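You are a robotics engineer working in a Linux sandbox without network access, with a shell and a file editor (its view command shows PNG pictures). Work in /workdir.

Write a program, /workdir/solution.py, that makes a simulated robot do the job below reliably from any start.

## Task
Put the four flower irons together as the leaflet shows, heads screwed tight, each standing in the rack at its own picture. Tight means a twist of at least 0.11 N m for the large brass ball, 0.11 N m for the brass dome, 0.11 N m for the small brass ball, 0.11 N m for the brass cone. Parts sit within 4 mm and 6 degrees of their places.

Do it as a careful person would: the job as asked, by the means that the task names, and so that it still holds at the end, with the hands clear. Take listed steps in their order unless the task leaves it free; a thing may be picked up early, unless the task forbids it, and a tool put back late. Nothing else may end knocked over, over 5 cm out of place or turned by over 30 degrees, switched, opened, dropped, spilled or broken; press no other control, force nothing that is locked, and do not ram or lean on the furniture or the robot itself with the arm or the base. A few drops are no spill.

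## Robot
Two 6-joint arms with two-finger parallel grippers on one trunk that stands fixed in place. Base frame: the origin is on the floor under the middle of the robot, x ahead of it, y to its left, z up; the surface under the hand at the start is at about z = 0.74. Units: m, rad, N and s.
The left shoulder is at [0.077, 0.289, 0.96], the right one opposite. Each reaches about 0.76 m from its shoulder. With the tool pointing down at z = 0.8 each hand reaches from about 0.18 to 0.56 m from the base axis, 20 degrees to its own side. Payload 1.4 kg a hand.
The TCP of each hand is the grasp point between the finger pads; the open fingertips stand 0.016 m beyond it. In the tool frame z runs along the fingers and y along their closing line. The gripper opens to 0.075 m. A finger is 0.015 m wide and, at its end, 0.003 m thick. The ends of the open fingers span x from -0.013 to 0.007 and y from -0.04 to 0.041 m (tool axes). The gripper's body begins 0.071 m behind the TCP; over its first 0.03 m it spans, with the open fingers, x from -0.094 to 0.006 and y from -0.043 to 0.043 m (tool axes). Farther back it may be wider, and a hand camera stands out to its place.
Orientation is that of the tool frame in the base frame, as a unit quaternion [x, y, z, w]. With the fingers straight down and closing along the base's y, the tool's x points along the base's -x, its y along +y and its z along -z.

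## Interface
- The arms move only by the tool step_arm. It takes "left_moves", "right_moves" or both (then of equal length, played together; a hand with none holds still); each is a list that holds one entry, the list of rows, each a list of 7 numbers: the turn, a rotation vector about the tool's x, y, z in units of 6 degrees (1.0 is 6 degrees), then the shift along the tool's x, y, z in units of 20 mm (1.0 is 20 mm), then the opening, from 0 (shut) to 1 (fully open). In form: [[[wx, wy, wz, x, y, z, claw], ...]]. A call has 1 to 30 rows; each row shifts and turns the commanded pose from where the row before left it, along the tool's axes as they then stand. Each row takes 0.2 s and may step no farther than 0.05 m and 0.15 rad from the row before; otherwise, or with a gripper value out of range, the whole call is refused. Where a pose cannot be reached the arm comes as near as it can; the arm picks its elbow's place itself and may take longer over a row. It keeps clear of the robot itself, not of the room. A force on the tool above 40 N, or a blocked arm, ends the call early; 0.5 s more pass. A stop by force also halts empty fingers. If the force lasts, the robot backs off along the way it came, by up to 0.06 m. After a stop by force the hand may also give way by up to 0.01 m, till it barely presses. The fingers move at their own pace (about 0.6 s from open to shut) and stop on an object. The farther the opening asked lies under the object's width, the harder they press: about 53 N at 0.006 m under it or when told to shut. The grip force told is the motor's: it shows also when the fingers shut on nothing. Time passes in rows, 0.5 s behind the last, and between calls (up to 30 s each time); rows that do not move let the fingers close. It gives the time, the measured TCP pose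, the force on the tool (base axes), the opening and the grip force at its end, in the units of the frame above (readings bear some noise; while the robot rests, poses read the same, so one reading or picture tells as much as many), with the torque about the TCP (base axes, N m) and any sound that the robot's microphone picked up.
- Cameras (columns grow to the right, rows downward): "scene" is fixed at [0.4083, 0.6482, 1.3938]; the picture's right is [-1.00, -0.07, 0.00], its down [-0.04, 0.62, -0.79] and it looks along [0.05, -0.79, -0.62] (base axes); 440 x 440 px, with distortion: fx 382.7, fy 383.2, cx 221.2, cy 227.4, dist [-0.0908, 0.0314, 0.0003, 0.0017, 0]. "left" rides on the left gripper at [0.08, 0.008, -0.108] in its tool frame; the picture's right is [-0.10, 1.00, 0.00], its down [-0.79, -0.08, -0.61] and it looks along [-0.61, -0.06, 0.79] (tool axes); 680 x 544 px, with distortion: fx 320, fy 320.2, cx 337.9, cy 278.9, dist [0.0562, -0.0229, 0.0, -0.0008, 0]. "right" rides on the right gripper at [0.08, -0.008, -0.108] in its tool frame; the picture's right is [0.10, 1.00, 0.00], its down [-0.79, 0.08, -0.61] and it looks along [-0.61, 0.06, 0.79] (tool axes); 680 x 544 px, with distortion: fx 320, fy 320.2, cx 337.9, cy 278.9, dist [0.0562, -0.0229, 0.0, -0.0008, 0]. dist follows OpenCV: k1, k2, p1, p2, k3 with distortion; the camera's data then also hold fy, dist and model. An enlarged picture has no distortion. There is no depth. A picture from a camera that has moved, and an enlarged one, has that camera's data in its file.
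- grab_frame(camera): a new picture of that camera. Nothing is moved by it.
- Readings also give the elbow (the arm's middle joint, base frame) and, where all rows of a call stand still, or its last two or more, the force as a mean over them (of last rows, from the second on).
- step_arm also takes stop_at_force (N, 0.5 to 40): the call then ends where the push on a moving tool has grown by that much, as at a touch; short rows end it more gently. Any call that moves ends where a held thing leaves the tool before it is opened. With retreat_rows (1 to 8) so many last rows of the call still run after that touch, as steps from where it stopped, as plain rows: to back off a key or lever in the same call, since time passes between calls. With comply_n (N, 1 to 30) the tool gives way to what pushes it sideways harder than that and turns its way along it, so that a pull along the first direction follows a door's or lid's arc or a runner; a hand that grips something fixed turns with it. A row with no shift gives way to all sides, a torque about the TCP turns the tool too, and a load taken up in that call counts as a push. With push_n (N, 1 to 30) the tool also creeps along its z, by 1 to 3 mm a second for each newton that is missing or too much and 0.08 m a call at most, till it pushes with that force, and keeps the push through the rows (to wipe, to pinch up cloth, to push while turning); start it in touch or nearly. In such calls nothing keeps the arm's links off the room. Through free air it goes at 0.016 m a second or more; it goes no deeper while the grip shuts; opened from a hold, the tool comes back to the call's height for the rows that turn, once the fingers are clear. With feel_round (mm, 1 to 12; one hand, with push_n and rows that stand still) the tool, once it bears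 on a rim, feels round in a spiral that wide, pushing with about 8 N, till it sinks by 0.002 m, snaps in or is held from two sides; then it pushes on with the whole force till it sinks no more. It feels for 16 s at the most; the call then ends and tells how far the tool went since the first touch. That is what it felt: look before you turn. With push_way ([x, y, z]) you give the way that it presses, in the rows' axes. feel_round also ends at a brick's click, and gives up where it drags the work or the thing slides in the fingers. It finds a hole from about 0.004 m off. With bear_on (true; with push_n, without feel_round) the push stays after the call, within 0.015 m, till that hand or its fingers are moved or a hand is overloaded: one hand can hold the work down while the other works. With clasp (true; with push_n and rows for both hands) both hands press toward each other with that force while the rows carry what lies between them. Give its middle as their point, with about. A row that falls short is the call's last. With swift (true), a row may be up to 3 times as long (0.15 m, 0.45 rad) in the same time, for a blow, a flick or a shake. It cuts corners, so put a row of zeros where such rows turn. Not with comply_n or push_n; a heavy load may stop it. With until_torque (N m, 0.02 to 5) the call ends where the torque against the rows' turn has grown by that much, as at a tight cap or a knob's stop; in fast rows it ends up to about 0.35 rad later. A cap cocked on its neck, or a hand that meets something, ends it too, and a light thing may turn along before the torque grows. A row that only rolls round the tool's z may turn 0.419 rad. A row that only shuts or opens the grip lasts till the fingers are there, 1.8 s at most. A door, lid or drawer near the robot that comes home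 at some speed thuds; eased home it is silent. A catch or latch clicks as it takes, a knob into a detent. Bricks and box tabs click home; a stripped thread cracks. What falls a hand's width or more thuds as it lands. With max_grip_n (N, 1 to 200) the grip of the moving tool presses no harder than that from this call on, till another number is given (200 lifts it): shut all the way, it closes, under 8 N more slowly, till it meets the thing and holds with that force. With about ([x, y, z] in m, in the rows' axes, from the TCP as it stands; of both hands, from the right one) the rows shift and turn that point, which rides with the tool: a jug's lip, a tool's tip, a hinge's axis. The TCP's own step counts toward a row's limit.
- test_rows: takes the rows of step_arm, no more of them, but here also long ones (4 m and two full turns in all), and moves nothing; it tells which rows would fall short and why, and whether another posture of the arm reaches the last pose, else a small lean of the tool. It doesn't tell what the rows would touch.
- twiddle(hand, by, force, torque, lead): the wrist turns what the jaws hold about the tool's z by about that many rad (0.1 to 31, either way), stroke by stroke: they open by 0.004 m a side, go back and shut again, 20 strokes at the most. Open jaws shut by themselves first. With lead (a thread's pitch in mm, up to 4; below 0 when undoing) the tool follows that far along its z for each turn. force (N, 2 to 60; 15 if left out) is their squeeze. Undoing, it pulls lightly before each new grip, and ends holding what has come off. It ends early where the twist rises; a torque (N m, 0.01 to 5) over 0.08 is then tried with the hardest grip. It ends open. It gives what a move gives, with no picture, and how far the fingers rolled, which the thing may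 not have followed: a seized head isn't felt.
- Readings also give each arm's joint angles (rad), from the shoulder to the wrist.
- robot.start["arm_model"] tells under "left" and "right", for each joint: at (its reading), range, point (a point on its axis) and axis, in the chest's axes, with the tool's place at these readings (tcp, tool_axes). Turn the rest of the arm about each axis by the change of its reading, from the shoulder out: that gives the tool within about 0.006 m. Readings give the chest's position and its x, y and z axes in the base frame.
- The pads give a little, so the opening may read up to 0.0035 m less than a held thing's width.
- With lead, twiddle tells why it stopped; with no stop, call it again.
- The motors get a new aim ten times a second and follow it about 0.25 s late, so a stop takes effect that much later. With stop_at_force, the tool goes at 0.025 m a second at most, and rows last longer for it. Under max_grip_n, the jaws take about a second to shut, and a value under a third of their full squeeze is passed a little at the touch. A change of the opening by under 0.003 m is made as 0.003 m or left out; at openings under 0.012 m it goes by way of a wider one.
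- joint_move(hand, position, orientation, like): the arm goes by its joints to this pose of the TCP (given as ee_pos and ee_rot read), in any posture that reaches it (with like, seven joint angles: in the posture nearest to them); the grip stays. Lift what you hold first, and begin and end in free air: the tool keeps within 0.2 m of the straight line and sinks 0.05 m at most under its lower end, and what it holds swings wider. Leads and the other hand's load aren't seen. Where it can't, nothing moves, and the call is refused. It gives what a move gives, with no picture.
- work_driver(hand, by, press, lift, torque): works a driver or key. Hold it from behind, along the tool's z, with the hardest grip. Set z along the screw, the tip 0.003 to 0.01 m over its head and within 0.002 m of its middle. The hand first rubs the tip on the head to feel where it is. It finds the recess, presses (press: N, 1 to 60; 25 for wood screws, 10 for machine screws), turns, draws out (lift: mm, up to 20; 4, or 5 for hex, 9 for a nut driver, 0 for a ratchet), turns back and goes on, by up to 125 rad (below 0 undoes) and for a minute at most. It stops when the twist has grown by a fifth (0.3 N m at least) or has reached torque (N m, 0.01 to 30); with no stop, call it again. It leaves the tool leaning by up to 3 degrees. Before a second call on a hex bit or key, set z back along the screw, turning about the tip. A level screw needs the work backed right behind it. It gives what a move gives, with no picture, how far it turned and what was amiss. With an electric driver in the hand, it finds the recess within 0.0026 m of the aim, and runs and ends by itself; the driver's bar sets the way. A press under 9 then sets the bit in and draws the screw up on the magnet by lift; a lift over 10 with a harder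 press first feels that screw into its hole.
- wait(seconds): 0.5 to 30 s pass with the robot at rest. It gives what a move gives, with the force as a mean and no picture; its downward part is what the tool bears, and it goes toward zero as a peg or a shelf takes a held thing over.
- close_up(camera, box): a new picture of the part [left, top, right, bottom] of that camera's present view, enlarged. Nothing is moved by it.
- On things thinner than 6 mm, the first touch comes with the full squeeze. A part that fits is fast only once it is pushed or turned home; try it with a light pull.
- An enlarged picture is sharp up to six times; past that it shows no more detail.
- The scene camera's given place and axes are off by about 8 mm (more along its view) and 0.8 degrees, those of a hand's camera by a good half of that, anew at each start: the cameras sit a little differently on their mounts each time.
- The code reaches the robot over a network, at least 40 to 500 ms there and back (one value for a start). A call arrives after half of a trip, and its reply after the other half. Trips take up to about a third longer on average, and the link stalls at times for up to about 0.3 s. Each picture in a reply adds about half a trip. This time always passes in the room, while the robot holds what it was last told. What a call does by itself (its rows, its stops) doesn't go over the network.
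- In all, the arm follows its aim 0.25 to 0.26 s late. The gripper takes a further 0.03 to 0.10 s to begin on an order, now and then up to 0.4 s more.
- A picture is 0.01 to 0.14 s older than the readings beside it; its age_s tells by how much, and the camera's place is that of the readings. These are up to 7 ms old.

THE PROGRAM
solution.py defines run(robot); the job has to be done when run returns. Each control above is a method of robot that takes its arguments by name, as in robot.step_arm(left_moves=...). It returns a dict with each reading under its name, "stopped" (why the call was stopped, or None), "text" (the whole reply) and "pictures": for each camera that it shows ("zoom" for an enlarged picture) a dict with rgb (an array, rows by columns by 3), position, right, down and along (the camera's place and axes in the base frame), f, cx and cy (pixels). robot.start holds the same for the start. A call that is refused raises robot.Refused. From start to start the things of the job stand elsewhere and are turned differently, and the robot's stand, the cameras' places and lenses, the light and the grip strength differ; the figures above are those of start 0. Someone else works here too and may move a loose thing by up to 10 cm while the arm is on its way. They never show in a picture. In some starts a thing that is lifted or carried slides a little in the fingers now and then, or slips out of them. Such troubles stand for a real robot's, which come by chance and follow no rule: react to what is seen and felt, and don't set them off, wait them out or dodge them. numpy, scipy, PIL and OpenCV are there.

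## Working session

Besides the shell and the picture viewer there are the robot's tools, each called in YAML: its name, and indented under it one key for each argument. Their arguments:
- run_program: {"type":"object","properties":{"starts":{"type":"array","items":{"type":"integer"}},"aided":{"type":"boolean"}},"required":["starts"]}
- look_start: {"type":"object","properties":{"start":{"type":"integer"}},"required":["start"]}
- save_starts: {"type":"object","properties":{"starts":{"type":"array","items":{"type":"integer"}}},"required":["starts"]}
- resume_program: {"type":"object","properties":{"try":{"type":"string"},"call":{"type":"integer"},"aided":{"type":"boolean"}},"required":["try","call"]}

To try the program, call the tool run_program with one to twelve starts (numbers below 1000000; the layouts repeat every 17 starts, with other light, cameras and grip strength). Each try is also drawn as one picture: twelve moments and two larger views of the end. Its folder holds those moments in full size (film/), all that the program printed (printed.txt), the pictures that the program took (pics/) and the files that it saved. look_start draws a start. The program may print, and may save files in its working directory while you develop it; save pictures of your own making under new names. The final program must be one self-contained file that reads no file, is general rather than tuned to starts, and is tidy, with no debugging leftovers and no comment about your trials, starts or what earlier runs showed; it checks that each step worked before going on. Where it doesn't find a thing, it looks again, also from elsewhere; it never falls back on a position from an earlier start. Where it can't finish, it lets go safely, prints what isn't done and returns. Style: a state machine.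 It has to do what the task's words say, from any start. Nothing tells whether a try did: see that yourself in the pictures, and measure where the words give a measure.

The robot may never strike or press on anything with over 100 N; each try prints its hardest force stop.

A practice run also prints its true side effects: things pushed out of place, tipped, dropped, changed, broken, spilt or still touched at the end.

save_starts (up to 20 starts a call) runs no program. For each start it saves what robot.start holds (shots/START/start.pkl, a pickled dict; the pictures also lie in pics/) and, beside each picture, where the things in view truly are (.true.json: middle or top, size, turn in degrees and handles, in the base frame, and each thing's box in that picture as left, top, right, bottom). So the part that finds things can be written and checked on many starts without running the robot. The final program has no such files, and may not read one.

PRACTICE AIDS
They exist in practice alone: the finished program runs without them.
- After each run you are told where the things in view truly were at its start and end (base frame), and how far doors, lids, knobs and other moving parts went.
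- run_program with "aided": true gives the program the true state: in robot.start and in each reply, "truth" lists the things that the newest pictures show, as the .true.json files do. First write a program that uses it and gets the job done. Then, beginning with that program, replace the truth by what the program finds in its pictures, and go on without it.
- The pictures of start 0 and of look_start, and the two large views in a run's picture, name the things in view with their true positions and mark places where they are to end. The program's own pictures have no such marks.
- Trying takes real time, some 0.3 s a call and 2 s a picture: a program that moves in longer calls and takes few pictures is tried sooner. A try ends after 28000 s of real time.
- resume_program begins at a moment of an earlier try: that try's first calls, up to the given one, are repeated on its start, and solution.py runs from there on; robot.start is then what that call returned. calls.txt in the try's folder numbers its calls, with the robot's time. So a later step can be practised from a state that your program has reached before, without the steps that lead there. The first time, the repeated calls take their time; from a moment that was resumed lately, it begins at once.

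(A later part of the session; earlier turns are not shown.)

```bash
cd /workdir; d=$(ls -d runs/* | tail -1); ls $d/pics; cat $d/calls.txt; cut -c1-600 $d/printed.txt | grep -v '^left_\|^chest' | head -150
```

```text
000_left.json
000_left.png
000_right.json
000_right.png
000_scene.json
000_scene.png
009_right.json
009_right.png
010_zoom.json
010_zoom.png
1 1.4 s step_arm
2 3.0 s step_arm
3 4.5 s step_arm
4 6.1 s step_arm
5 8.1 s wait
6 8.5 s test_rows
7 9.9 s joint_move
8 10.3 s grab_frame
9 11.0 s close_up
10 18.2 s twiddle
11 19.7 s step_arm
===== down 0.57 [] ['stopped', 'text', 'time_s', 'left_ee_pos', 'left_ee_rot', 'left_force', 'left_torque', 'left_grip_width', 'left_gripper_force', 'left_joint angles', 'left_elbow', 'right_ee_pos', 'right_ee_rot', 'right_force', 'right_torque', 'right_grip_width', 'right_gripper_force', 'right_joint angles', 'right_elbow', "right joints allow a turn about the tool's z of", 'chest position', 'chest axes', 'truth', 'pictures']
time_s: 1.4
right_ee_pos: [0.3436, -0.1968, 0.9146]
right_ee_rot: [0.001, 1.0, 0.003, 0.002]
right_force: [1.0, 0.7, 1.2]
right_torque: [-0.05, 0.06, 0.01]
right_grip_width: 0.075
right_gripper_force: 0.1
right_joint angles: [0.302, 0.295, 0.0, 1.747, 1.094, 1.566, 0.304]
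right_elbow: [0.152, -0.2708, 1.213]
right joints allow a turn about the tool's z of: [1.745, -2.443]
===== still 0.61 [] ['stopped', 'text', 'time_s', 'left_ee_pos', 'left_ee_rot', 'left_force', 'left_mean force', 'left_torque', 'left_grip_width', 'left_gripper_force', 'left_joint angles', 'left_elbow', 'right_ee_pos', 'right_ee_rot', 'right_force', 'right_mean force', 'right_torque', 'right_grip_width', 'right_gripper_force', 'right_joint angles', 'right_elbow', "right joints allow a turn about the tool's z of", 'chest position', 'chest axes', 'truth', 'pictures']
time_s: 3.0
right_ee_pos: [0.3434, -0.1968, 0.9144]
right_ee_rot: [0.001, 1.0, 0.003, 0.001]
right_force: [-0.8, -0.6, 1.0]
right_mean force: [0.55, 0.53, 0.92]
right_torque: [-0.02, 0.03, 0.0]
right_grip_width: 0.075
right_gripper_force: 0.1
right_joint angles: [0.302, 0.295, 0.0, 1.747, 1.094, 1.566, 0.304]
right_elbow: [0.152, -0.2708, 1.213]
right joints allow a turn about the tool's z of: [1.745, -2.443]
===== still 0.57 [] ['stopped', 'text', 'time_s', 'left_ee_pos', 'left_ee_rot', 'left_force', 'left_mean force', 'left_torque', 'left_grip_width', 'left_gripper_force', 'left_joint angles', 'left_elbow', 'right_ee_pos', 'right_ee_rot', 'right_force', 'right_mean force', 'right_torque', 'right_grip_width', 'right_gripper_force', 'right_joint angles', 'right_elbow', "right joints allow a turn about the tool's z of", 'chest position', 'chest axes', 'truth', 'pictures']
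time_s: 4.5
right_ee_pos: [0.3434, -0.1968, 0.9144]
right_ee_rot: [0.001, 1.0, 0.003, 0.001]
right_force: [-0.4, 0.1, 1.3]
right_mean force: [-0.25, 0.17, 0.69]
right_torque: [-0.02, 0.04, 0.0]
right_grip_width: 0.075
right_gripper_force: 0.1
right_joint angles: [0.302, 0.295, 0.0, 1.747, 1.094, 1.566, 0.304]
right_elbow: [0.152, -0.2708, 1.213]
right joints allow a turn about the tool's z of: [1.745, -2.443]
===== up 0.61 [] ['stopped', 'text', 'time_s', 'left_ee_pos', 'left_ee_rot', 'left_force', 'left_torque', 'left_grip_width', 'left_gripper_force', 'left_joint angles', 'left_elbow', 'right_ee_pos', 'right_ee_rot', 'right_force', 'right_torque', 'right_grip_width', 'right_gripper_force', 'right_joint angles', 'right_elbow', "right joints allow a turn about the tool's z of", 'chest position', 'chest axes', 'truth', 'pictures']
time_s: 6.1
right_ee_pos: [0.3428, -0.1961, 0.9695]
right_ee_rot: [0.0, 1.0, 0.002, -0.004]
right_force: [-5.3, -2.4, -3.3]
right_torque: [0.02, -0.06, 0.02]
right_grip_width: 0.075
right_gripper_force: 0.1
right_joint angles: [0.305, 0.278, 0.0, 1.552, 1.319, 1.566, 0.304]
right_elbow: [0.148, -0.2719, 1.2141]
right joints allow a turn about the tool's z of: [1.745, -2.443]
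===== wait 0.89 [] ['stopped', 'text', 'time_s', 'left_ee_pos', 'left_ee_rot', 'left_force', 'left_mean force', 'left_torque', 'left_grip_width', 'left_gripper_force', 'left_joint angles', 'left_elbow', 'right_ee_pos', 'right_ee_rot', 'right_force', 'right_mean force', 'right_torque', 'right_grip_width', 'right_gripper_force', 'right_joint angles', 'right_elbow', 'chest position', 'chest axes', 'truth', 'pictures']
time_s: 8.1
right_ee_pos: [0.3439, -0.1964, 0.97]
right_ee_rot: [0.001, 1.0, 0.002, -0.003]
right_force: [-0.6, 0.2, -1.9]
right_mean force: [-0.32, -0.3, -1.0]
right_torque: [0.05, -0.04, 0.0]
right_grip_width: 0.075
right_gripper_force: 0.1
right_joint angles: [0.304, 0.278, 0.0, 1.548, 1.319, 1.566, 0.304]
right_elbow: [0.148, -0.2719, 1.2141]
===== test 0.22 [] ['stopped', 'text', 'right hand would fall short', 'truth', 'pictures']
right hand would fall short: row 1 (row 1: joint 4 at its end (1 is at the shoulder); short by 0.3 m and 0.0 rad; no clear posture reaches the last pose from here)
===== jm 0.56 [] ['stopped', 'text', 'time_s', 'left_ee_pos', 'left_ee_rot', 'left_force', 'left_torque', 'left_grip_width', 'left_gripper_force', 'left_joint angles', 'left_elbow', 'right_ee_pos', 'right_ee_rot', 'right_force', 'right_torque', 'right_grip_width', 'right_gripper_force', 'right_joint angles', 'right_elbow', 'chest position', 'chest axes', 'truth', 'pictures']
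time_s: 9.9
right_ee_pos: [0.3516, -0.25, 0.9018]
right_ee_rot: [0.001, 1.0, 0.003, 0.003]
right_force: [5.9, 1.7, 1.2]
right_torque: [-0.03, 0.07, -0.08]
right_grip_width: 0.075
right_gripper_force: 0.1
right_joint angles: [0.145, 0.29, 0.0, 1.805, 1.04, 1.567, 0.148]
right_elbow: [0.154, -0.2859, 1.2132]
===== grab 0.88 ['right'] ['stopped', 'text', 'taken', 'truth', 'pictures']
taken
===== cu 0.72 ['zoom'] ['stopped', 'text', '3.43 times; it has an f, cx and cy of its own', 'truth', 'pictures']
3.43 times; it has an f, cx and cy of its own
(545, 680, 3) [{'name': 'iron rack', 'centre': [0.597, -0.013, 0.764], 'size': [0.3, 0.09, 0.048], 'yaw': -89.0, 'tilt': 0, 'foot_top_z': [0.74, 0.788]}, {'name': 'iron handle', 'centre': [0.459, 0.218, 0.757], 'size': [0.023, 0.023, 0.139], 'yaw': -102.0, 'tilt': 90, 'foot_top_z': [0.744, 0.77]}, {'name': 'heat guard', 'centre': [0.338, -0.24, 0.757], 'size': [0.028, 0.028, 0.034], 'yaw': 10.0, 'tilt': 0, 'foot_top_z': [0.74, 0.774]}, {'name': 'iron handle', 'centre': [0.448, 0.164, 0.757], 'size': [0.023, 0.023, 0.139], 'yaw': -102.0, 'tilt': 90, 'foot_top_z': [0.744, 0.77]}, {'name': 'heat 
===== tw 2.83 [] ['stopped', 'text', 'time_s', 'left_ee_pos', 'left_ee_rot', 'left_force', 'left_mean force', 'left_torque', 'left_grip_width', 'left_gripper_force', 'left_joint angles', 'left_elbow', 'right_ee_pos', 'right_ee_rot', 'right_force', 'right_mean force', 'right_torque', 'right_grip_width', 'right_gripper_force', 'right_joint angles', 'right_elbow', 'chest position', 'chest axes', 'fingers rolled', 'strokes', 'truth', 'pictures']
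time_s: 18.2
right_ee_pos: [0.3502, -0.2501, 0.8995]
right_ee_rot: [0.001, 1.0, 0.002, 0.0]
right_force: [-0.1, 0.3, 0.4]
right_mean force: [-0.09, 0.36, 0.16]
right_torque: [-0.01, -0.03, -0.02]
right_grip_width: 0.0
right_gripper_force: 40.2
right_joint angles: [0.147, 0.291, 0.0, 1.812, 1.037, 1.567, 0.147]
right_elbow: [0.1549, -0.286, 1.2132]
fingers rolled: 0.0
strokes: 0
stopped: the jaws are shut, and hold nothing
===== shut 0.75 [] ['stopped', 'text', 'time_s', 'left_ee_pos', 'left_ee_rot', 'left_force', 'left_mean force', 'left_torque', 'left_grip_width', 'left_gripper_force', 'left_joint angles', 'left_elbow', 'right_ee_pos', 'right_ee_rot', 'right_force', 'right_mean force', 'right_torque', 'right_grip_width', 'right_gripper_force', 'right_joint angles', 'right_elbow', "right joints allow a turn about the tool's z of", 'chest position', 'chest axes', 'truth', 'pictures']
time_s: 19.7
right_ee_pos: [0.3502, -0.2501, 0.8995]
right_ee_rot: [0.001, 1.0, 0.002, 0.0]
right_force: [1.0, -0.1, 0.1]
right_mean force: [-0.02, -0.01, -0.08]
right_torque: [-0.01, 0.01, 0.01]
right_grip_width: 0.0
right_gripper_force: 41.0
right_joint angles: [0.147, 0.291, 0.0, 1.812, 1.037, 1.567, 0.147]
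right_elbow: [0.1549, -0.286, 1.2132]
right joints allow a turn about the tool's z of: [1.92, -2.269]
```

```bash
cd /workdir; mkdir -p dev; cat > dev/kin.py <<'E'
import numpy as np
from scipy.spatial.transform import Rotation as Rot
J=[0,1,3,4,5,6]
def rv(v): 
    import cv2
    return cv2.Rodrigues(np.asarray(v,float))[0]
class Kin:
    def __init__(s,m,chest=(0,0,0.96)):
        s.at=np.array(m['at'])[J]; s.rng=np.array(m['range'])[J]
        s.pt=np.array(m['point'])[J]+chest; ax=np.array(m['axis'])[J]; s.ax=ax/np.linalg.norm(ax,axis=1)[:,None]
        s.p0=np.array(m['tcp'])+chest; s.R0=Rot.from_matrix(np.array(m['tool_axes']).T).as_matrix()
    def chain(s,q):
        R=np.eye(3); t=np.zeros(3); P=[];A=[]
        for i in range(6):
            P.append(R@s.pt[i]+t); A.append(R@s.ax[i])
            Q=rv(s.ax[i]*(q[i]-s.at[i]))
            t=t+R@(s.pt[i]-Q@s.pt[i]); R=R@Q
        return R@s.p0+t,R@s.R0,np.array(P),np.array(A)
    def fk(s,q): return s.chain(q)[:2]
    def ik(s,p,R,q0,margin=0.0,it=60):
        import cv2
        q=np.array(q0,float)
        for k in range(it):
            pp,RR,P,A=s.chain(q)
            e=np.r_[p-pp,0.2*cv2.Rodrigues(R@RR.T)[0].ravel()]
            if np.linalg.norm(e)<1e-5: break
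            Jm=np.vstack([np.cross(A,pp-P).T,0.2*A.T])
            dq=np.linalg.solve(Jm.T@Jm+1e-5*np.eye(6),Jm.T@e)
            dq*=min(1,0.4/np.abs(dq).max())
            q=np.clip(q+dq,s.rng[:,0]+margin,s.rng[:,1]-margin)
        return q,np.linalg.norm(e)
E
cat > dev/reach.py <<'E'
import pickle,sys; sys.path.insert(0,'dev')
from kin import *
d=pickle.load(open('shots/0/start.pkl','rb'))
K={h:Kin(d['arm_model'][h]) for h in ('left','right')}
D=np.diag([-1.,1,-1])
def pose(az,pitch,roll=0):
    # pitch: outward tilt from straight down, az: heading
    return rv([0,0,np.radians(az)])@rv([0,-np.radians(pitch),0])@D@rv([0,0,np.radians(roll)])
k=K['right']
print(k.fk(np.array([0.147, 0.291, 1.812, 1.037, 1.567, 0.147])))
for z in (0.755,0.80,0.86,0.90,0.95,1.0):
  for pitch,roll in ((-45,0),(-30,0),(-20,0),(-10,0),(0,0),(0,60),(0,90),(0,110),(15,0),(30,0),(45,0),(60,0),(90,0)):
    ok=[]
    for r in np.arange(0.1,0.8,0.01):
        q,e=k.ik(np.array([0.06+r,-0.3,z]),pose(0,pitch,roll),[0,0.5,1.5,0.5,1.57,0],0.03,25)
        if e<1e-3: ok.append(r)
    print(z,pitch,roll,(round(min(ok),2),round(max(ok),2)) if ok else None,end=' | ')
  print()
E
python3 dev/reach.py
```

```text
(array([ 0.34991478, -0.24992936,  0.89992556]), array([[-9.99999417e-01, -1.50708590e-04,  1.06950852e-03],
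       [-1.46405207e-04,  9.99991898e-01,  4.02263992e-03],
       [-1.07010610e-03,  4.02248099e-03, -9.99991337e-01]]))
0.755 -45 0 (np.float64(0.1), np.float64(0.27)) | 0.755 -30 0 (np.float64(0.1), np.float64(0.35)) | 0.755 -20 0 (np.float64(0.1), np.float64(0.4)) | 0.755 -10 0 (np.float64(0.1), np.float64(0.45)) | 0.755 0 0 (np.float64(0.1), np.float64(0.49)) | 0.755 0 60 (np.float64(0.1), np.float64(0.51)) | 0.755 0 90 (np.float64(0.1), np.float64(0.53)) | 0.755 0 110 (np.float64(0.12), np.float64(0.54)) | 0.755 15 0 (np.float64(0.13), np.float64(0.55)) | 0.755 30 0 (np.float64(0.2), np.float64(0.61)) | 0.755 45 0 (np.float64(0.26), np.float64(0.67)) | 0.755 60 0 (np.float64(0.33), np.float64(0.72)) | 0.755 90 0 (np.float64(0.59), np.float64(0.75)) | 
0.8 -45 0 (np.float64(0.1), np.float64(0.25)) | 0.8 -30 0 (np.float64(0.1), np.float64(0.33)) | 0.8 -20 0 (np.float64(0.1), np.float64(0.39)) | 0.8 -10 0 (np.float64(0.1), np.float64(0.44)) | 0.8 0 0 (np.float64(0.1), np.float64(0.48)) | 0.8 0 60 (np.float64(0.1), np.float64(0.5)) | 0.8 0 90 (np.float64(0.1), np.float64(0.52)) | 0.8 0 110 (np.float64(0.1), np.float64(0.54)) | 0.8 15 0 (np.float64(0.1), np.float64(0.55)) | 0.8 30 0 (np.float64(0.17), np.float64(0.61)) | 0.8 45 0 (np.float64(0.25), np.float64(0.67)) | 0.8 60 0 (np.float64(0.3), np.float64(0.72)) | 0.8 90 0 (np.float64(0.57), np.float64(0.76)) | 
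0.86 -45 0 (np.float64(0.1), np.float64(0.21)) | 0.86 -30 0 (np.float64(0.1), np.float64(0.29)) | 0.86 -20 0 (np.float64(0.1), np.float64(0.35)) | 0.86 -10 0 (np.float64(0.1), np.float64(0.41)) | 0.86 0 0 (np.float64(0.1), np.float64(0.47)) | 0.86 0 60 (np.float64(0.1), np.float64(0.49)) | 0.86 0 90 (np.float64(0.1), np.float64(0.51)) | 0.86 0 110 (np.float64(0.1), np.float64(0.52)) | 0.86 15 0 (np.float64(0.1), np.float64(0.53)) | 0.86 30 0 (np.float64(0.1), np.float64(0.6)) | 0.86 45 0 (np.float64(0.14), np.float64(0.66)) | 0.86 60 0 (np.float64(0.28), np.float64(0.72)) | 0.86 90 0 (np.float64(0.53), np.float64(0.77)) | 
0.9 -45 0 (np.float64(0.1), np.float64(0.16)) | 0.9 -30 0 (np.float64(0.1), np.float64(0.25)) | 0.9 -20 0 (np.float64(0.1), np.float64(0.32)) | 0.9 -10 0 (np.float64(0.1), np.float64(0.39)) | 0.9 0 0 (np.float64(0.1), np.float64(0.45)) | 0.9 0 60 (np.float64(0.1), np.float64(0.47)) | 0.9 0 90 (np.float64(0.1), np.float64(0.49)) | 0.9 0 110 (np.float64(0.1), np.float64(0.5)) | 0.9 15 0 (np.float64(0.1), np.float64(0.52)) | 0.9 30 0 (np.float64(0.1), np.float64(0.59)) | 0.9 45 0 (np.float64(0.12), np.float64(0.65)) | 0.9 60 0 (np.float64(0.19), np.float64(0.71)) | 0.9 90 0 (np.float64(0.48), np.float64(0.77)) | 
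0.95 -45 0 None | 0.95 -30 0 (np.float64(0.1), np.float64(0.13)) | 0.95 -20 0 (np.float64(0.1), np.float64(0.24)) | 0.95 -10 0 (np.float64(0.1), np.float64(0.33)) | 0.95 0 0 (np.float64(0.1), np.float64(0.41)) | 0.95 0 60 (np.float64(0.1), np.float64(0.43)) | 0.95 0 90 (np.float64(0.1), np.float64(0.45)) | 0.95 0 110 (np.float64(0.1), np.float64(0.46)) | 0.95 15 0 (np.float64(0.1), np.float64(0.49)) | 0.95 30 0 (np.float64(0.1), np.float64(0.57)) | 0.95 45 0 (np.float64(0.1), np.float64(0.63)) | 0.95 60 0 (np.float64(0.16), np.float64(0.7)) | 0.95 90 0 (np.float64(0.35), np.float64(0.77)) | 
1.0 -45 0 None | 1.0 -30 0 None | 1.0 -20 0 None | 1.0 -10 0 None | 1.0 0 0 (np.float64(0.11), np.float64(0.34)) | 1.0 0 60 (np.float64(0.13), np.float64(0.36)) | 1.0 0 90 (np.float64(0.15), np.float64(0.38)) | 1.0 0 110 (np.float64(0.16), np.float64(0.4)) | 1.0 15 0 (np.float64(0.1), np.float64(0.46)) | 1.0 30 0 (np.float64(0.1), np.float64(0.54)) | 1.0 45 0 (np.float64(0.1), np.float64(0.61)) | 1.0 60 0 (np.float64(0.12), np.float64(0.68)) | 1.0 90 0 (np.float64(0.3), np.float64(0.77)) | 
```

```bash
cd /workdir; cat > dev/pnp0.py <<'E'
import pickle,sys,json,cv2; sys.path.insert(0,'dev')
from kin import *
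from scipy.optimize import least_squares
np.set_printoptions(precision=1,suppress=True,linewidth=200)
def proj(c,R,p,X):
    K=np.array([[c['f'],0,c['cx']],[0,c.get('fy',c['f']),c['cy']],[0,0,1.]])
    Y=(X-p)@R
    return cv2.projectPoints(Y,np.zeros(3),np.zeros(3),K,np.array(c.get('dist',[0]*5),float))[0].reshape(-1,2)
for s in range(17):
  d=pickle.load(open(f'shots/{s}/start.pkl','rb'))
  for h in ('left','right','scene'):
    c=d['pictures'][h]; R=np.array([c['right'],c['down'],c['along']]).T; p=np.array(c['position'])
    T=json.load(open(f'shots/{s}/pics/000_{h}.true.json'))['things']
    H,W=c['rgb'].shape[:2]
    T=[t for t in T if 'box' in t and t['size'][0]<0.04 and t['size'][2]<0.05 and t['box'][0]>1 and t['box'][2]<W-2 and t['box'][1]>1]
    if len(T)<5: continue
    X=np.array([t['centre'] for t in T]); uv=np.array([[(t['box'][0]+t['box'][2])/2,(t['box'][1]+t['box'][3])/2] for t in T])
    f=lambda x:np.r_[(proj(c,rv(x[:3])@R,p+x[3:],X)-uv).ravel(),x[3:]/0.02]
    o=least_squares(f,np.zeros(6),loss='soft_l1')
    print(s,h,len(T),'rot',np.degrees(o.x[:3]),'pos',o.x[3:]*1000,'rms0 %.1f rms %.1f'%(np.sqrt(np.mean(f(np.zeros(6))**2)),np.sqrt(np.mean(o.fun**2))), c['f'],c['cx'],c['cy'],c['dist'][:2])
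E
python3 dev/pnp0.py
```

```text
0 left 5 rot [ 1.5 -2.3 -1.4] pos [ 0.9  3.2 -6.5] rms0 9.2 rms 0.8 320.0 337.9 278.9 [ 0.1 -0. ]
0 right 7 rot [-3.3  1.1 -3.8] pos [3.3 7.9 7.1] rms0 14.6 rms 1.2 320.0 337.9 278.9 [ 0.1 -0. ]
0 scene 8 rot [-0.3 -2.4  0.9] pos [-9.1 -3.1  2.8] rms0 8.2 rms 0.4 382.7 221.2 227.4 [-0.1  0. ]
1 left 5 rot [ 1.7 -2.1 -0.5] pos [  0.6  -0.2 -18.1] rms0 9.4 rms 0.5 320.0 337.9 278.9 [ 0.1 -0. ]
1 scene 8 rot [-0.4 -2.2 -0.9] pos [-39.8  -7.5 -11.5] rms0 5.8 rms 0.7 451.0 221.2 227.4 [-0.1  0. ]
2 left 7 rot [0.  3.6 2.1] pos [ 5.1 -0.5  6.8] rms0 9.2 rms 1.5 320.0 337.9 278.9 [ 0.1 -0. ]
2 right 7 rot [ 0.3 -3.  -1.4] pos [-8.1 -9.8 -2.4] rms0 11.8 rms 3.1 320.0 337.9 278.9 [ 0.1 -0. ]
2 scene 9 rot [ 0.  -0.8 -0.4] pos [-6.2 14.5  5. ] rms0 1.6 rms 0.4 365.1 221.2 227.4 [-0.1  0. ]
3 left 6 rot [-1.3  0.4 -2.9] pos [0.7 5.5 1.5] rms0 11.0 rms 1.2 320.0 337.9 278.9 [ 0.1 -0. ]
3 right 8 rot [-1.2  1.9  0.5] pos [ 9.2 -6.3 13.4] rms0 8.1 rms 1.4 320.0 337.9 278.9 [ 0.1 -0. ]
3 scene 8 rot [-0.1  0.2  0.7] pos [-1.9  9.3  7.8] rms0 2.7 rms 0.7 459.6 221.2 227.4 [-0.1  0. ]
4 left 8 rot [ 1.5  3.  -5.7] pos [17.  11.3  4.1] rms0 17.9 rms 1.0 320.0 337.9 278.9 [ 0.1 -0. ]
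4 right 6 rot [-1.2  3.5  3.1] pos [ 12.1 -10.9  16.6] rms0 10.6 rms 1.0 320.0 337.9 278.9 [ 0.1 -0. ]
4 scene 8 rot [ 0.2  1.2 -0.2] pos [10.5  0.1 15.8] rms0 3.0 rms 1.0 454.9 221.2 227.4 [-0.1  0. ]
5 left 7 rot [ 2.9  2.6 -2.3] pos [14.3  0.8  7.7] rms0 11.3 rms 1.6 320.0 337.9 278.9 [ 0.1 -0. ]
5 right 8 rot [-1.6  0.5  1.8] pos [16.1  7.1 10.3] rms0 9.0 rms 1.2 320.0 337.9 278.9 [ 0.1 -0. ]
5 scene 9 rot [-1.1  2.2 -0.5] pos [21.6  2.3 -3. ] rms0 2.2 rms 0.8 545.4 221.2 227.4 [-0.1  0. ]
6 left 7 rot [-0.1 -0.2  0.1] pos [-2.5 -1.4 19.9] rms0 7.2 rms 1.7 320.0 337.9 278.9 [ 0.1 -0. ]
6 right 8 rot [ 4.6  1.4 -1.7] pos [ 16.6 -16.   11.8] rms0 9.7 rms 1.2 320.0 337.9 278.9 [ 0.1 -0. ]
6 scene 8 rot [-0.1 -0.6  0.1] pos [  1.5  -1.1 -13.2] rms0 1.3 rms 0.6 219.8 221.2 227.4 [-0.1  0. ]
7 left 5 rot [-1.4  1.6 -6.1] pos [13.  28.7 -5.6] rms0 18.4 rms 0.7 320.0 337.9 278.9 [ 0.1 -0. ]
7 right 7 rot [-1.9  1.1  1.9] pos [ 7.  -6.1 10.1] rms0 7.4 rms 1.6 320.0 337.9 278.9 [ 0.1 -0. ]
7 scene 10 rot [-0.2 -0.6  0. ] pos [ 1.3 12.4 -5.1] rms0 3.7 rms 0.8 426.3 221.2 227.4 [-0.1  0. ]
8 left 6 rot [-2.9 -1.7  0.6] pos [ 4.6  4.5 -4.5] rms0 13.7 rms 0.2 320.0 337.9 278.9 [ 0.1 -0. ]
8 right 8 rot [-0.6 -3.2  1.3] pos [-4.4 -7.6 -4. ] rms0 9.6 rms 2.4 320.0 337.9 278.9 [ 0.1 -0. ]
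8 scene 8 rot [ 0.2  0.1 -0.1] pos [-3.3 -9.8 -2.4] rms0 1.9 rms 0.6 398.0 221.2 227.4 [-0.1  0. ]
9 left 5 rot [-0.9 -5.   0.3] pos [-21.4  -2.1 -10.4] rms0 7.3 rms 1.2 320.0 337.9 278.9 [ 0.1 -0. ]
9 right 8 rot [-1.7  3.4  1.8] pos [ 16.9 -13.8  16.6] rms0 12.0 rms 1.4 320.0 337.9 278.9 [ 0.1 -0. ]
9 scene 8 rot [ 0.  -0.8 -0.4] pos [-18.4   4.5  16.3] rms0 5.3 rms 1.1 480.9 221.2 227.4 [-0.1  0. ]
10 left 6 rot [-1.  -1.3  4.3] pos [-5.2 -6.3  0.6] rms0 13.3 rms 2.5 320.0 337.9 278.9 [ 0.1 -0. ]
10 right 8 rot [-1.1  4.4 -2.8] pos [16.3  7.7 11.3] rms0 13.3 rms 3.5 320.0 337.9 278.9 [ 0.1 -0. ]
10 scene 9 rot [-0.2 -0.4  0.1] pos [10.8  1.7 -5.5] rms0 4.5 rms 0.6 545.4 221.2 227.4 [-0.1  0. ]
11 left 7 rot [-0.4  0.8  2. ] pos [11.6 -5.1 11. ] rms0 9.1 rms 1.1 320.0 337.9 278.9 [ 0.1 -0. ]
11 right 7 rot [ 0.7  1.2 -1.7] pos [8.1 4.5 8.3] rms0 5.3 rms 1.1 320.0 337.9 278.9 [ 0.1 -0. ]
11 scene 8 rot [-0.1  1.7 -0.2] pos [ 2.6  0.8 -1. ] rms0 9.1 rms 0.6 533.7 221.2 227.4 [-0.1  0. ]
12 left 7 rot [-0.1  1.5  2.2] pos [10.9  5.1  1.2] rms0 9.9 rms 1.2 320.0 337.9 278.9 [ 0.1 -0. ]
12 right 7 rot [ 2.5 -1.3 -0.6] pos [-10.5  -1.4   1. ] rms0 7.6 rms 1.4 320.0 337.9 278.9 [ 0.1 -0. ]
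12 scene 8 rot [-0.3  0.5 -0.6] pos [9.8 7.7 1.7] rms0 1.0 rms 0.4 369.8 221.2 227.4 [-0.1  0. ]
13 left 7 rot [ 0.6 -0.7  1.9] pos [5.6 1.1 0.9] rms0 11.7 rms 1.1 320.0 337.9 278.9 [ 0.1 -0. ]
13 right 8 rot [-2.5  1.6 -0.7] pos [ 7.4 11.5 11.8] rms0 4.4 rms 1.5 320.0 337.9 278.9 [ 0.1 -0. ]
13 scene 9 rot [-0.4  0.5 -0. ] pos [ 9.8 -2.7 -4.6] rms0 1.7 rms 0.6 422.6 221.2 227.4 [-0.1  0. ]
14 left 7 rot [ 0.7 -2.3 -1.5] pos [-10.7  -4.5 -11.7] rms0 6.0 rms 1.6 320.0 337.9 278.9 [ 0.1 -0. ]
14 right 7 rot [-2.6  2.5  0.8] pos [ 5.9  6.7 10.2] rms0 7.8 rms 1.4 320.0 337.9 278.9 [ 0.1 -0. ]
14 scene 9 rot [-0.3  0.3 -0.7] pos [ 3.9 -7.3 -2.6] rms0 4.9 rms 0.4 545.4 221.2 227.4 [-0.1  0. ]
15 left 7 rot [-0.   3.3  1.4] pos [ 8.4 12.   1. ] rms0 14.0 rms 1.4 320.0 337.9 278.9 [ 0.1 -0. ]
15 right 8 rot [-0.5 -2.7 -3.2] pos [-1.7 14.7 10. ] rms0 12.8 rms 1.3 320.0 337.9 278.9 [ 0.1 -0. ]
15 scene 8 rot [-0.9 -0.2  0. ] pos [ 3.4  5.9 13.9] rms0 4.2 rms 0.7 357.1 221.2 227.4 [-0.1  0. ]
16 left 6 rot [4.  3.1 2.2] pos [16.9 -4.   9.4] rms0 22.9 rms 1.1 320.0 337.9 278.9 [ 0.1 -0. ]
16 right 7 rot [-4.   3.6  0.1] pos [20.2 11.9 17.1] rms0 9.0 rms 0.9 320.0 337.9 278.9 [ 0.1 -0. ]
16 scene 9 rot [-1.1  0.5 -0.1] pos [ 6.   6.3 -2.5] rms0 5.3 rms 0.6 545.4 221.2 227.4 [-0.1  0. ]
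```

```bash
cd /workdir; cat > dev/lib.py <<'E'
import numpy as np, cv2, pickle, time, sys
from scipy.spatial.transform import Rotation as Rot
from kin import *
np.set_printoptions(precision=4,suppress=True,linewidth=200)
D=np.diag([-1.,1,-1])
def pose(az,pitch,roll=0):
    return rv([0,0,np.radians(az)])@rv([0,-np.radians(pitch),0])@D@rv([0,0,np.radians(roll)])
def logv(R): return Rot.from_matrix(R).as_rotvec()
class Bot:
    def __init__(s,robot):
        s.r=robot; s.last=dict(robot.start); s.log=[]; s.f=open('log.txt','w')
        am=robot.start.get('arm_model') or pickle.load(open('/workdir/shots/0/start.pkl','rb'))['arm_model']
        s.K={h:Kin(am[h]) for h in ('left','right')}; s.am=am
        s.cmd={h:s.read(h) for h in ('left','right')}
        s.grip={h:min(1,s.last[h+'_grip_width']/0.075) for h in ('left','right')}
        for h in s.grip:
            if s.last[h+'_gripper_force']>5: s.grip[h]=0
        s.truth=robot.start.get('truth'); s.n=0
    def say(s,*a): print(*a,file=s.f,flush=True)
    def read(s,h): return np.array(s.last[h+'_ee_pos']),Rot.from_quat(s.last[h+'_ee_rot']).as_matrix()
    def q(s,h): return np.array(s.last[h+'_joint angles'])[J]
    def call(s,name,**k):
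        r=getattr(s.r,name)(**k); s.n+=1
        s.last.update({k:v for k,v in r.items() if k not in('pictures',)})
        if r.get('truth'): s.truth=r['truth']
        rec={k:v for k,v in s.last.items() if k not in('pictures','arm_model')}
        rec['pictures']={c:{k:v for k,v in p.items() if k!='rgb'} for c,p in r.get('pictures',{}).items()}
        rec['call']=name; rec['args']=k; rec['n']=s.n; rec['cmd']=dict(s.cmd)
        s.log.append(rec); 
        return r
    def save(s): pickle.dump({'log':s.log,'am':s.am},open('log.pkl','wb'))
    def rows(s,h,p,R,g=None,step=0.03,ang=0.12,n=None):
        p0,R0=s.cmd[h]; w=logv(R0.T@R)
        if g is None: g=s.grip[h]
        n=n or int(max(1,np.ceil(np.linalg.norm(p-p0)/step),np.ceil(np.linalg.norm(w)/ang)))
        out=[]
        for i in range(n):
            Ri=R0@rv(w*i/n)
            out.append([*(w/n/np.radians(6)),*(Ri.T@(p-p0)/n/0.02),g])
        return [[float(x) for x in r] for r in out]
    def move(s,h,p,R=None,g=None,still=0,step=0.03,ang=0.12,n=None,**k):
        p=np.array(p,float); R=s.cmd[h][1] if R is None else R
        rows=s.rows(h,p,R,g,step,ang,n); s.grip[h]=rows[0][6]
        rows+= [[0,0,0,0,0,0,s.grip[h]]]*still
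        s.cmd[h]=(p,R)
        for i in range(0,len(rows),30):
            r=s.call('step_arm',**{h+'_moves':[rows[i:i+30]]},**k)
            if r['stopped']:
                s.cmd[h]=s.read(h); break
        s.rep(h,r); return r
    def jmove(s,h,p,R,like=None):
        p=np.array(p,float); k={}
        if like is not None: k['like']=[float(x) for x in np.insert(like,2,0)]
        r=s.call('joint_move',hand=h,position=p.tolist(),orientation=Rot.from_matrix(R).as_quat().tolist(),**k)
        s.cmd[h]=(p,R); s.rep(h,r); return r
    def rep(s,h,r):
        p,R=s.read(h); pc,Rc=s.cmd[h]
        extra=[l for l in r['text'].split('\n') if not l.startswith(('left_','right_','chest','time_s','left joints','right joints'))]
        s.say(s.n,'t',s.last['time_s'],h,p,'e',np.round((p-pc)*1000,1),np.round(np.degrees(logv(R@Rc.T)),1),'F',s.last[h+'_force'],'T',s.last[h+'_torque'],'w',s.last[h+'_grip_width'],s.last[h+'_gripper_force'],extra)
    def hand(s,h,g,**k):
        s.grip[h]=g
        r=s.call('step_arm',**{h+'_moves':[[[0,0,0,0,0,0,g]]]},**k); s.rep(h,r); return r
    def grab(s,c):
        r=s.call('grab_frame',camera=c); return r['pictures'][c]
    def zoom(s,c,box):
        r=s.call('close_up',camera=c,box=[float(b) for b in box]); return r['pictures']['zoom']
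    def things(s,name): return [t for t in s.truth if t['name']==name]
def proj(c,X,R=None,p=None):
    if R is None: R=np.array([c['right'],c['down'],c['along']]).T; p=np.array(c['position'])
    K=np.array([[c['f'],0,c['cx']],[0,c.get('fy',c['f']),c['cy']],[0,0,1.]])
    Y=(np.atleast_2d(X)-p)@R
    return cv2.projectPoints(Y,np.zeros(3),np.zeros(3),K,np.array(c.get('dist',[0]*5),float))[0].reshape(-1,2)
E
cat > solution.py <<'E'
import sys; sys.path.insert(0,'/workdir/dev')
from lib import *
def run(robot):
    b=Bot(robot)
    T=list(b.truth)
    def view(h,X,az,pitch,dist,half,roll=0):
        R=pose(az,pitch,roll)
        cam=np.array([0.08,0.008 if h=='left' else -0.008,-0.108]); d=np.array([-0.30,0,0.954])
        p=np.array(X)-R@(cam+d*dist)
        try: b.jmove(h,p,R)
        except robot.Refused as e: b.say('refused',e); return
        b.call('wait',seconds=0.5)
        c=b.grab(h); u=proj(c,X)[0]
        b.zoom(h,[u[0]-half*1.25,u[1]-half,u[0]+half*1.25,u[1]+half]); b.say('zoom',b.n,X)
    for t in T:
        if 'brass' in t['name'] or (t['name']=='heat guard' and t['centre'][0]<0.4):
            X=t['centre']; az=np.degrees(np.arctan2(X[1]+0.3,X[0]-0.06))
            view('right',X,az,-5,0.21,70)
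    view('right',[0.59,-0.08,0.78],20,20,0.22,130)
    view('right',[0.435,-0.22,0.755],0,10,0.20,80)
    b.jmove('right',[0.3,-0.3,0.95],pose(0,0))
    view('left',[0.45,0.164,0.757],-12,-5,0.22,130)
    view('left',[0.49,0.155,0.757],-12,-5,0.21,60)
    view('left',[0.40,0.175,0.757],-12,-5,0.21,60)
    view('left',[0.59,0.06,0.78],-20,20,0.22,130)
    b.hand('left',0); b.grab('left'); b.zoom('left',[270,170,410,282])
    b.hand('left',0.3); b.grab('left'); b.zoom('left',[270,170,410,282])
    b.save()
E
```

```text
(no output)
```

run_program:
  starts: [0]
  aided: true

```text
start 0: the program ran to its end; ended at 41 s after 39 calls; force stops 0; side effects: none; picture: runs/005_start0/film.png
truly, at the start (base frame, m): iron rack middle [0.597, -0.013, 0.764], turned -89.0 degrees; iron handle middle [0.459, 0.218, 0.757], turned -102.0 degrees; heat guard middle [0.338, -0.24, 0.757], turned 10.0 degrees; iron handle middle [0.448, 0.164, 0.757], turned -102.0 degrees; heat guard middle [0.622, -0.266, 0.757], turned -33.0 degrees; iron handle middle [0.438, 0.113, 0.757], turned -102.0 degrees; heat guard middle [0.601, -0.37, 0.757], turned 88.0 degrees; iron handle middle [0.427, 0.059, 0.757], turned -102.0 degrees; heat guard middle [0.493, -0.368, 0.757], turned 124.0 degrees; large brass ball middle [0.434, -0.181, 0.762], turned 20.0 degrees; brass dome middle [0.505, -0.037, 0.755], turned 98.0 degrees; small brass ball middle [0.349, -0.168, 0.749], turned 114.0 degrees; brass cone middle [0.4, -0.013, 0.749], turned -152.0 degrees; peg board middle [0.435, -0.178, 0.748], turned -84.0 degrees; handle rest middle [0.422, 0.143, 0.745], turned -102.0 degrees; stem sleeve middle [0.364, 0.35, 0.759], turned -90.0 degrees
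truly, at the end (base frame, m): iron rack middle [0.597, -0.013, 0.764], turned -89.0 degrees; iron handle middle [0.459, 0.218, 0.757], turned -102.0 degrees; heat guard middle [0.338, -0.24, 0.757], turned 10.0 degrees; iron handle middle [0.448, 0.164, 0.757], turned -102.0 degrees; heat guard middle [0.622, -0.266, 0.757], turned -33.0 degrees; iron handle middle [0.438, 0.113, 0.757], turned -102.0 degrees; heat guard middle [0.601, -0.37, 0.757], turned 88.0 degrees; iron handle middle [0.427, 0.059, 0.757], turned -102.0 degrees; heat guard middle [0.493, -0.368, 0.757], turned 124.0 degrees; large brass ball middle [0.434, -0.181, 0.762], turned 20.0 degrees; brass dome middle [0.505, -0.037, 0.755], turned 98.0 degrees; small brass ball middle [0.349, -0.168, 0.749], turned 114.0 degrees; brass cone middle [0.4, -0.013, 0.749], turned -152.0 degrees; handle rest middle [0.422, 0.143, 0.745], turned -102.0 degrees; stem sleeve middle [0.364, 0.35, 0.759], turned -90.0 degrees; flower heart middle [0.364, 0.4, 0.756], turned -90.0 degrees
```

```bash
cd /workdir; d=$(ls -d runs/* | tail -1); ls $d $d/pics | grep -v json | tr '\n' ' '; cut -c1-200 $d/log.txt; cat > dev/mont.py <<'E'
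import cv2,sys,numpy as np
def mont(files,cols,out,w=None):
    ims=[]
    for f in files:
        im=cv2.imread(f) if isinstance(f,str) else f
        W=w or 680; H=int(W*0.8)
        s=min(W/im.shape[1],H/im.shape[0]); im=cv2.resize(im,None,fx=s,fy=s,interpolation=cv2.INTER_AREA if s<1 else cv2.INTER_CUBIC)
        c=np.zeros((H,W,3),np.uint8); c[:im.shape[0],:im.shape[1]]=im[:H,:W]
        if isinstance(f,str): cv2.putText(c,f.split('/')[-1][:-4],(4,16),0,0.5,(0,0,255),1)
        ims.append(c)
    while len(ims)%cols: ims.append(ims[0]*0)
    cv2.imwrite(out,np.vstack([np.hstack(ims[i:i+cols]) for i in range(0,len(ims),cols)]))
if __name__=='__main__': mont(sys.argv[3:],int(sys.argv[1]),'/workdir/m1.png',int(sys.argv[2]))
E
python3 dev/mont.py 3 500 $d/pics/*zoom.png
```

```text
runs/005_start0: calls.txt film film.png log.pkl log.txt pics printed.txt solution.py  runs/005_start0/pics: 000_left.png 000_right.png 000_scene.png 003_right.png 004_zoom.png 008_right.png 009_zoom.png 014_right.png 015_zoom.png 020_right.png 021_zoom.png 024_right.png 026_zoom.png 031_left.png 032_zoom.png 036_left.png 038_zoom.png 041_left.png 042_zoom.png 045_left.png 046_zoom.png 1 t 1.1 right [ 0.3595 -0.2265  0.8451] e [-1.2  0.4 -2.4] [ 0.   0.5 -0.1] F [-4.6, 0.7, -1.1] T [-0.08, -0.01, -0.06] w 0.075 0.1 []
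zoom 4 [0.338, -0.24, 0.757]
5 t 5.5 right [ 0.4563 -0.1661  0.8535] e [ 0.9 -0.3  1. ] [ 0.4 -0.5 -0.2] F [1.5, 0.1, 0.4] T [0.0, -0.03, -0.06] w 0.075 0.0 []
zoom 8 [0.434, -0.181, 0.762]
refused it found no way there; nothing moved
9 t 10.3 right [ 0.3689 -0.1503  0.8381] e [ 0.5  0.  -1.4] [-0.2  0.6 -0.3] F [7.0, 2.2, -1.3] T [-0.01, 0.09, 0.0] w 0.075 0.0 []
zoom 12 [0.349, -0.168, 0.749]
refused it found no way there; nothing moved
13 t 15.8 right [ 0.5649 -0.0821  0.8781] e [-2.  -2.2 -2.4] [-0.2  0.3 -0. ] F [-1.7, -1.0, 1.4] T [-0.03, -0.08, 0.08] w 0.075 0.1 []
zoom 16 [0.59, -0.08, 0.78]
17 t 20.7 right [ 0.4429 -0.2109  0.8399] e [ 2.6  1.1 -0.1] [-0.   0.   0.5] F [8.5, 2.2, -0.5] T [-0.07, 0.13, 0.11] w 0.075 0.0 []
zoom 20 [0.435, -0.22, 0.755]
21 t 25.1 right [ 0.2996 -0.3002  0.9512] e [-0.4 -0.2  1.2] [0. 0. 0.] F [3.7, 0.9, 2.4] T [0.02, -0.01, -0.05] w 0.075 0.1 []
22 t 26.8 left [0.4701 0.1524 0.8559] e [-0.6  1.  -1.4] [0.1 0.1 0.2] F [-11.1, 3.3, -0.8] T [0.04, -0.1, 0.12] w 0.075 0.1 []
zoom 25 [0.45, 0.164, 0.757]
refused it found no way there; nothing moved
26 t 31.5 left [0.4237 0.1641 0.8463] e [ 0.9  2.1 -1.2] [ 0.3  0.  -0.1] F [6.1, -2.4, 0.0] T [0.03, 0.04, 0.01] w 0.075 0.1 []
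zoom 29 [0.4, 0.175, 0.757]
refused it found no way there; nothing moved
30 t 36.3 left [0.4221 0.1633 0.8462] e [-0.7  1.3 -1.3] [0.3 0.4 0. ] F [-0.9, 1.2, -0.4] T [0.02, 0.0, -0.01] w 0.0 39.6 []
33 t 39.1 left [0.4221 0.1633 0.8458] e [-0.7  1.3 -1.7] [0.2 0.4 0. ] F [-2.1, 1.3, -1.0] T [0.01, -0.04, 0.0] w 0.022 0.0 []
```

View /workdir/m1.png

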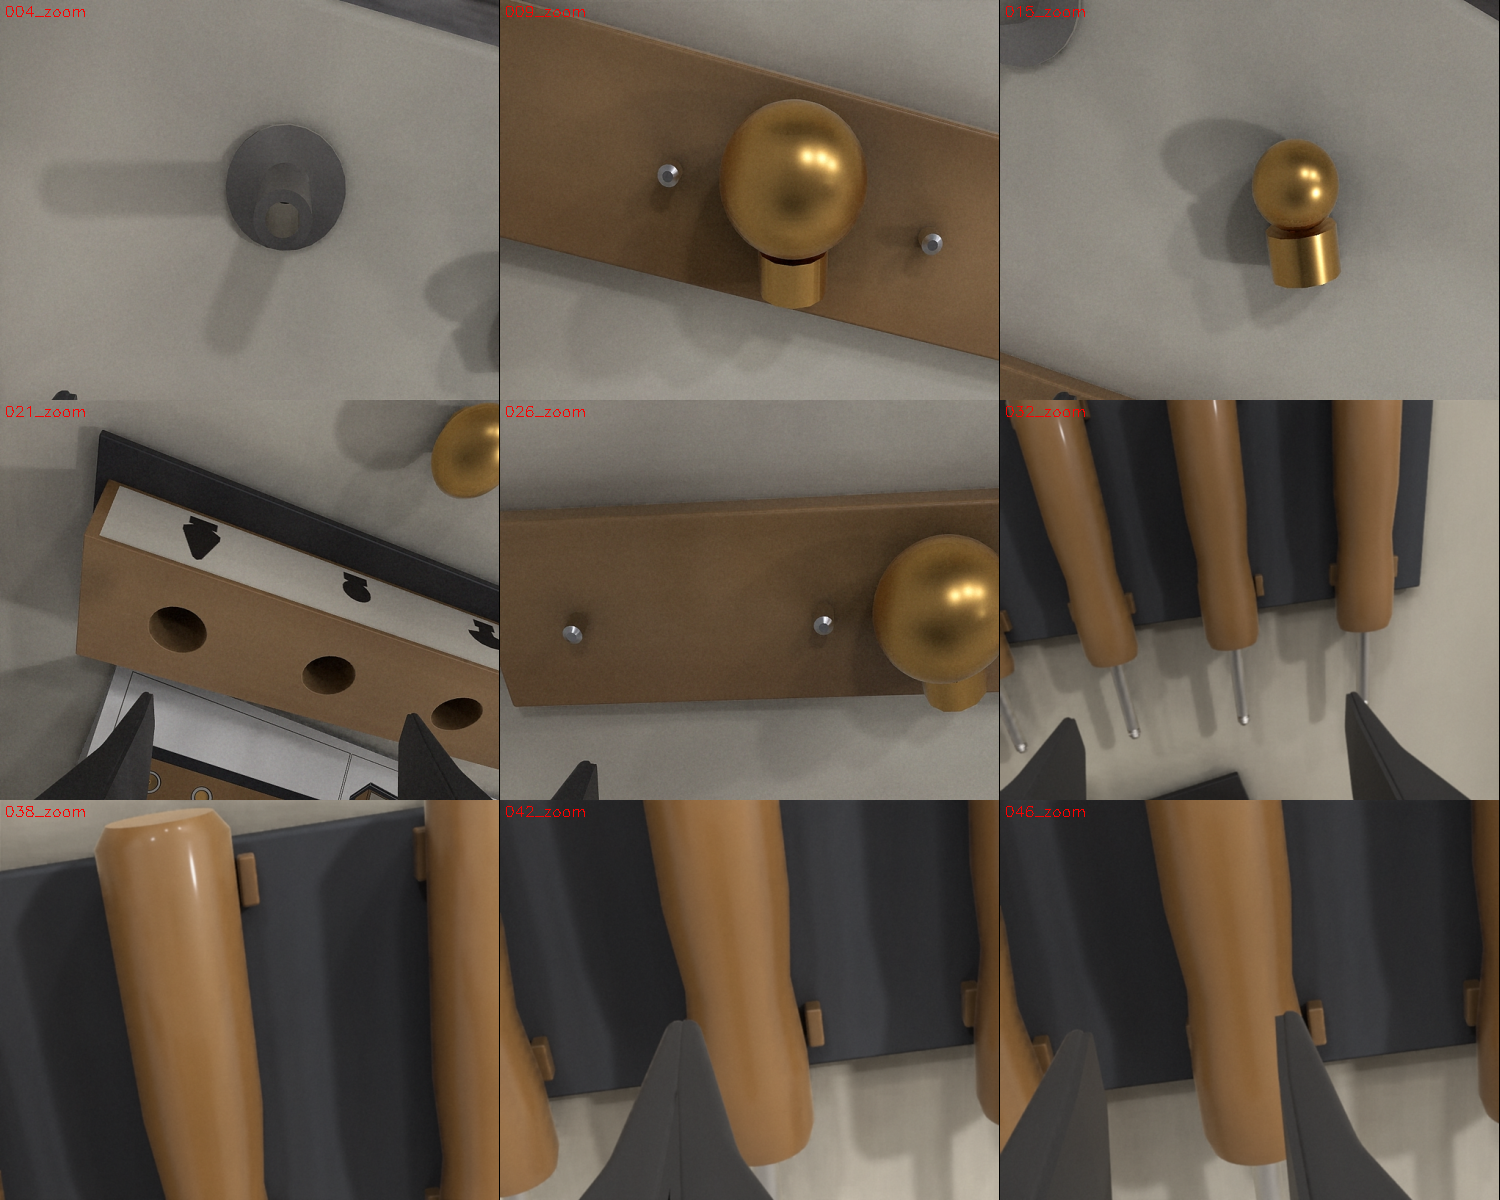

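```bash
cd /workdir; python3 - <<'E'
import pickle,sys; sys.path.insert(0,'dev')
L=pickle.load(open('runs/005_start0/log.pkl','rb'))['log']
for r in L[:4]:
    print(r['call'],r['pictures'],[t for t in r['truth']][:2], r['right_joint angles'], r['right_ee_pos'], r['right_ee_rot'])
E
cat > solution.py <<'E'
import sys; sys.path.insert(0,'/workdir/dev')
from lib import *
def run(robot):
    b=Bot(robot)
    rng=np.random.default_rng(1)
    b.jmove('left',[0.25,0.45,0.98],pose(30,0))
    for h,sy in (('right',-0.3),('left',0.3)):
        n=0
        while n<36:
            X=np.array([rng.uniform(0.48,0.62),rng.uniform(-0.15,0.12),0.78])
            az=np.degrees(np.arctan2(X[1]-sy,X[0]-0.06))+rng.uniform(-45,45)
            R=pose(az,rng.uniform(-25,55),rng.uniform(-80,80)*(rng.random()<0.6))
            cam=np.array([0.08,0,-0.108]); d=np.array([-0.42,0,0.91])
            p=X-R@(cam+d*rng.uniform(0.27,0.42))
            if p[2]<0.87 or (p+R@cam)[2]<0.87 or p[0]>0.58 or (p+R@[-0.09,0,-0.08])[0]>0.62 or (p+R@cam)[0]<0.2: continue
            q,e=b.K[h].ik(p,R,b.q(h),0.08)
            if e>1e-3: continue
            try: b.jmove(h,p,R,like=q)
            except robot.Refused as e: b.say('refused',e); continue
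            b.call('wait',seconds=0.5); b.grab(h); n+=1
        b.jmove(h,[0.25,sy*1.4,0.98],pose(0,0))
    b.save()
E
```

```text
joint_move {} [{'name': 'iron rack', 'centre': [0.597, -0.013, 0.764], 'size': [0.3, 0.09, 0.048], 'yaw': -89.0, 'tilt': 0, 'foot_top_z': [0.74, 0.788]}, {'name': 'iron handle', 'centre': [0.459, 0.218, 0.757], 'size': [0.023, 0.023, 0.139], 'yaw': -102.0, 'tilt': 90, 'foot_top_z': [0.744, 0.77]}] [0.236, 0.51, 0.0, 1.756, 0.972, 1.567, 0.023] [0.3595, -0.2265, 0.8451] [-0.105, 0.993, -0.004, -0.048]
wait {} [{'name': 'iron rack', 'centre': [0.597, -0.013, 0.764], 'size': [0.3, 0.09, 0.048], 'yaw': -89.0, 'tilt': 0, 'foot_top_z': [0.74, 0.788]}, {'name': 'iron handle', 'centre': [0.459, 0.218, 0.757], 'size': [0.023, 0.023, 0.139], 'yaw': -102.0, 'tilt': 90, 'foot_top_z': [0.744, 0.77]}] [0.234, 0.508, 0.0, 1.756, 0.972, 1.567, 0.024] [0.3595, -0.2266, 0.8453] [-0.104, 0.993, -0.004, -0.048]
grab_frame {'right': {'position': array([ 0.2937, -0.2482,  0.9603]), 'right': array([-0.3025,  0.9531,  0.0121]), 'down': array([0.8082, 0.2497, 0.5334]), 'along': array([ 0.5053,  0.1711, -0.8458]), 'f': 320.0, 'cx': 337.9, 'cy': 278.9, 'fy': 320.2, 'dist': array([ 0.0562, -0.0229,  0.    , -0.0008,  0.    ]), 'model': 'radial', 'age_s': 0.015}} [{'name': 'iron rack', 'centre': [0.597, -0.013, 0.764], 'size': [0.3, 0.09, 0.048], 'yaw': -89.0, 'tilt': 0, 'foot_top_z': [0.74, 0.788]}, {'name': 'iron handle', 'centre': [0.459, 0.218, 0.757], 'size': [0.023, 0.023, 0.139], 'yaw': -102.0, 'tilt': 90, 'foot_top_z': [0.744, 0.77]}] [0.234, 0.508, 0.0, 1.756, 0.972, 1.567, 0.024] [0.3595, -0.2266, 0.8453] [-0.104, 0.993, -0.004, -0.048]
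close_up {'zoom': {'position': array([ 0.2937, -0.2482,  0.9603]), 'right': array([-0.3025,  0.9531,  0.0121]), 'down': array([0.8082, 0.2497, 0.5334]), 'along': array([ 0.5054,  0.1711, -0.8458]), 'f': 1250.4, 'cx': 390.9, 'cy': 720.3, 'age_s': 0.017}} [{'name': 'iron rack', 'centre': [0.597, -0.013, 0.764], 'size': [0.3, 0.09, 0.048], 'yaw': -89.0, 'tilt': 0, 'foot_top_z': [0.74, 0.788]}, {'name': 'iron handle', 'centre': [0.459, 0.218, 0.757], 'size': [0.023, 0.023, 0.139], 'yaw': -102.0, 'tilt': 90, 'foot_top_z': [0.744, 0.77]}] [0.234, 0.508, 0.0, 1.756, 0.972, 1.567, 0.024] [0.3595, -0.2266, 0.8453] [-0.104, 0.993, -0.004, -0.048]
```

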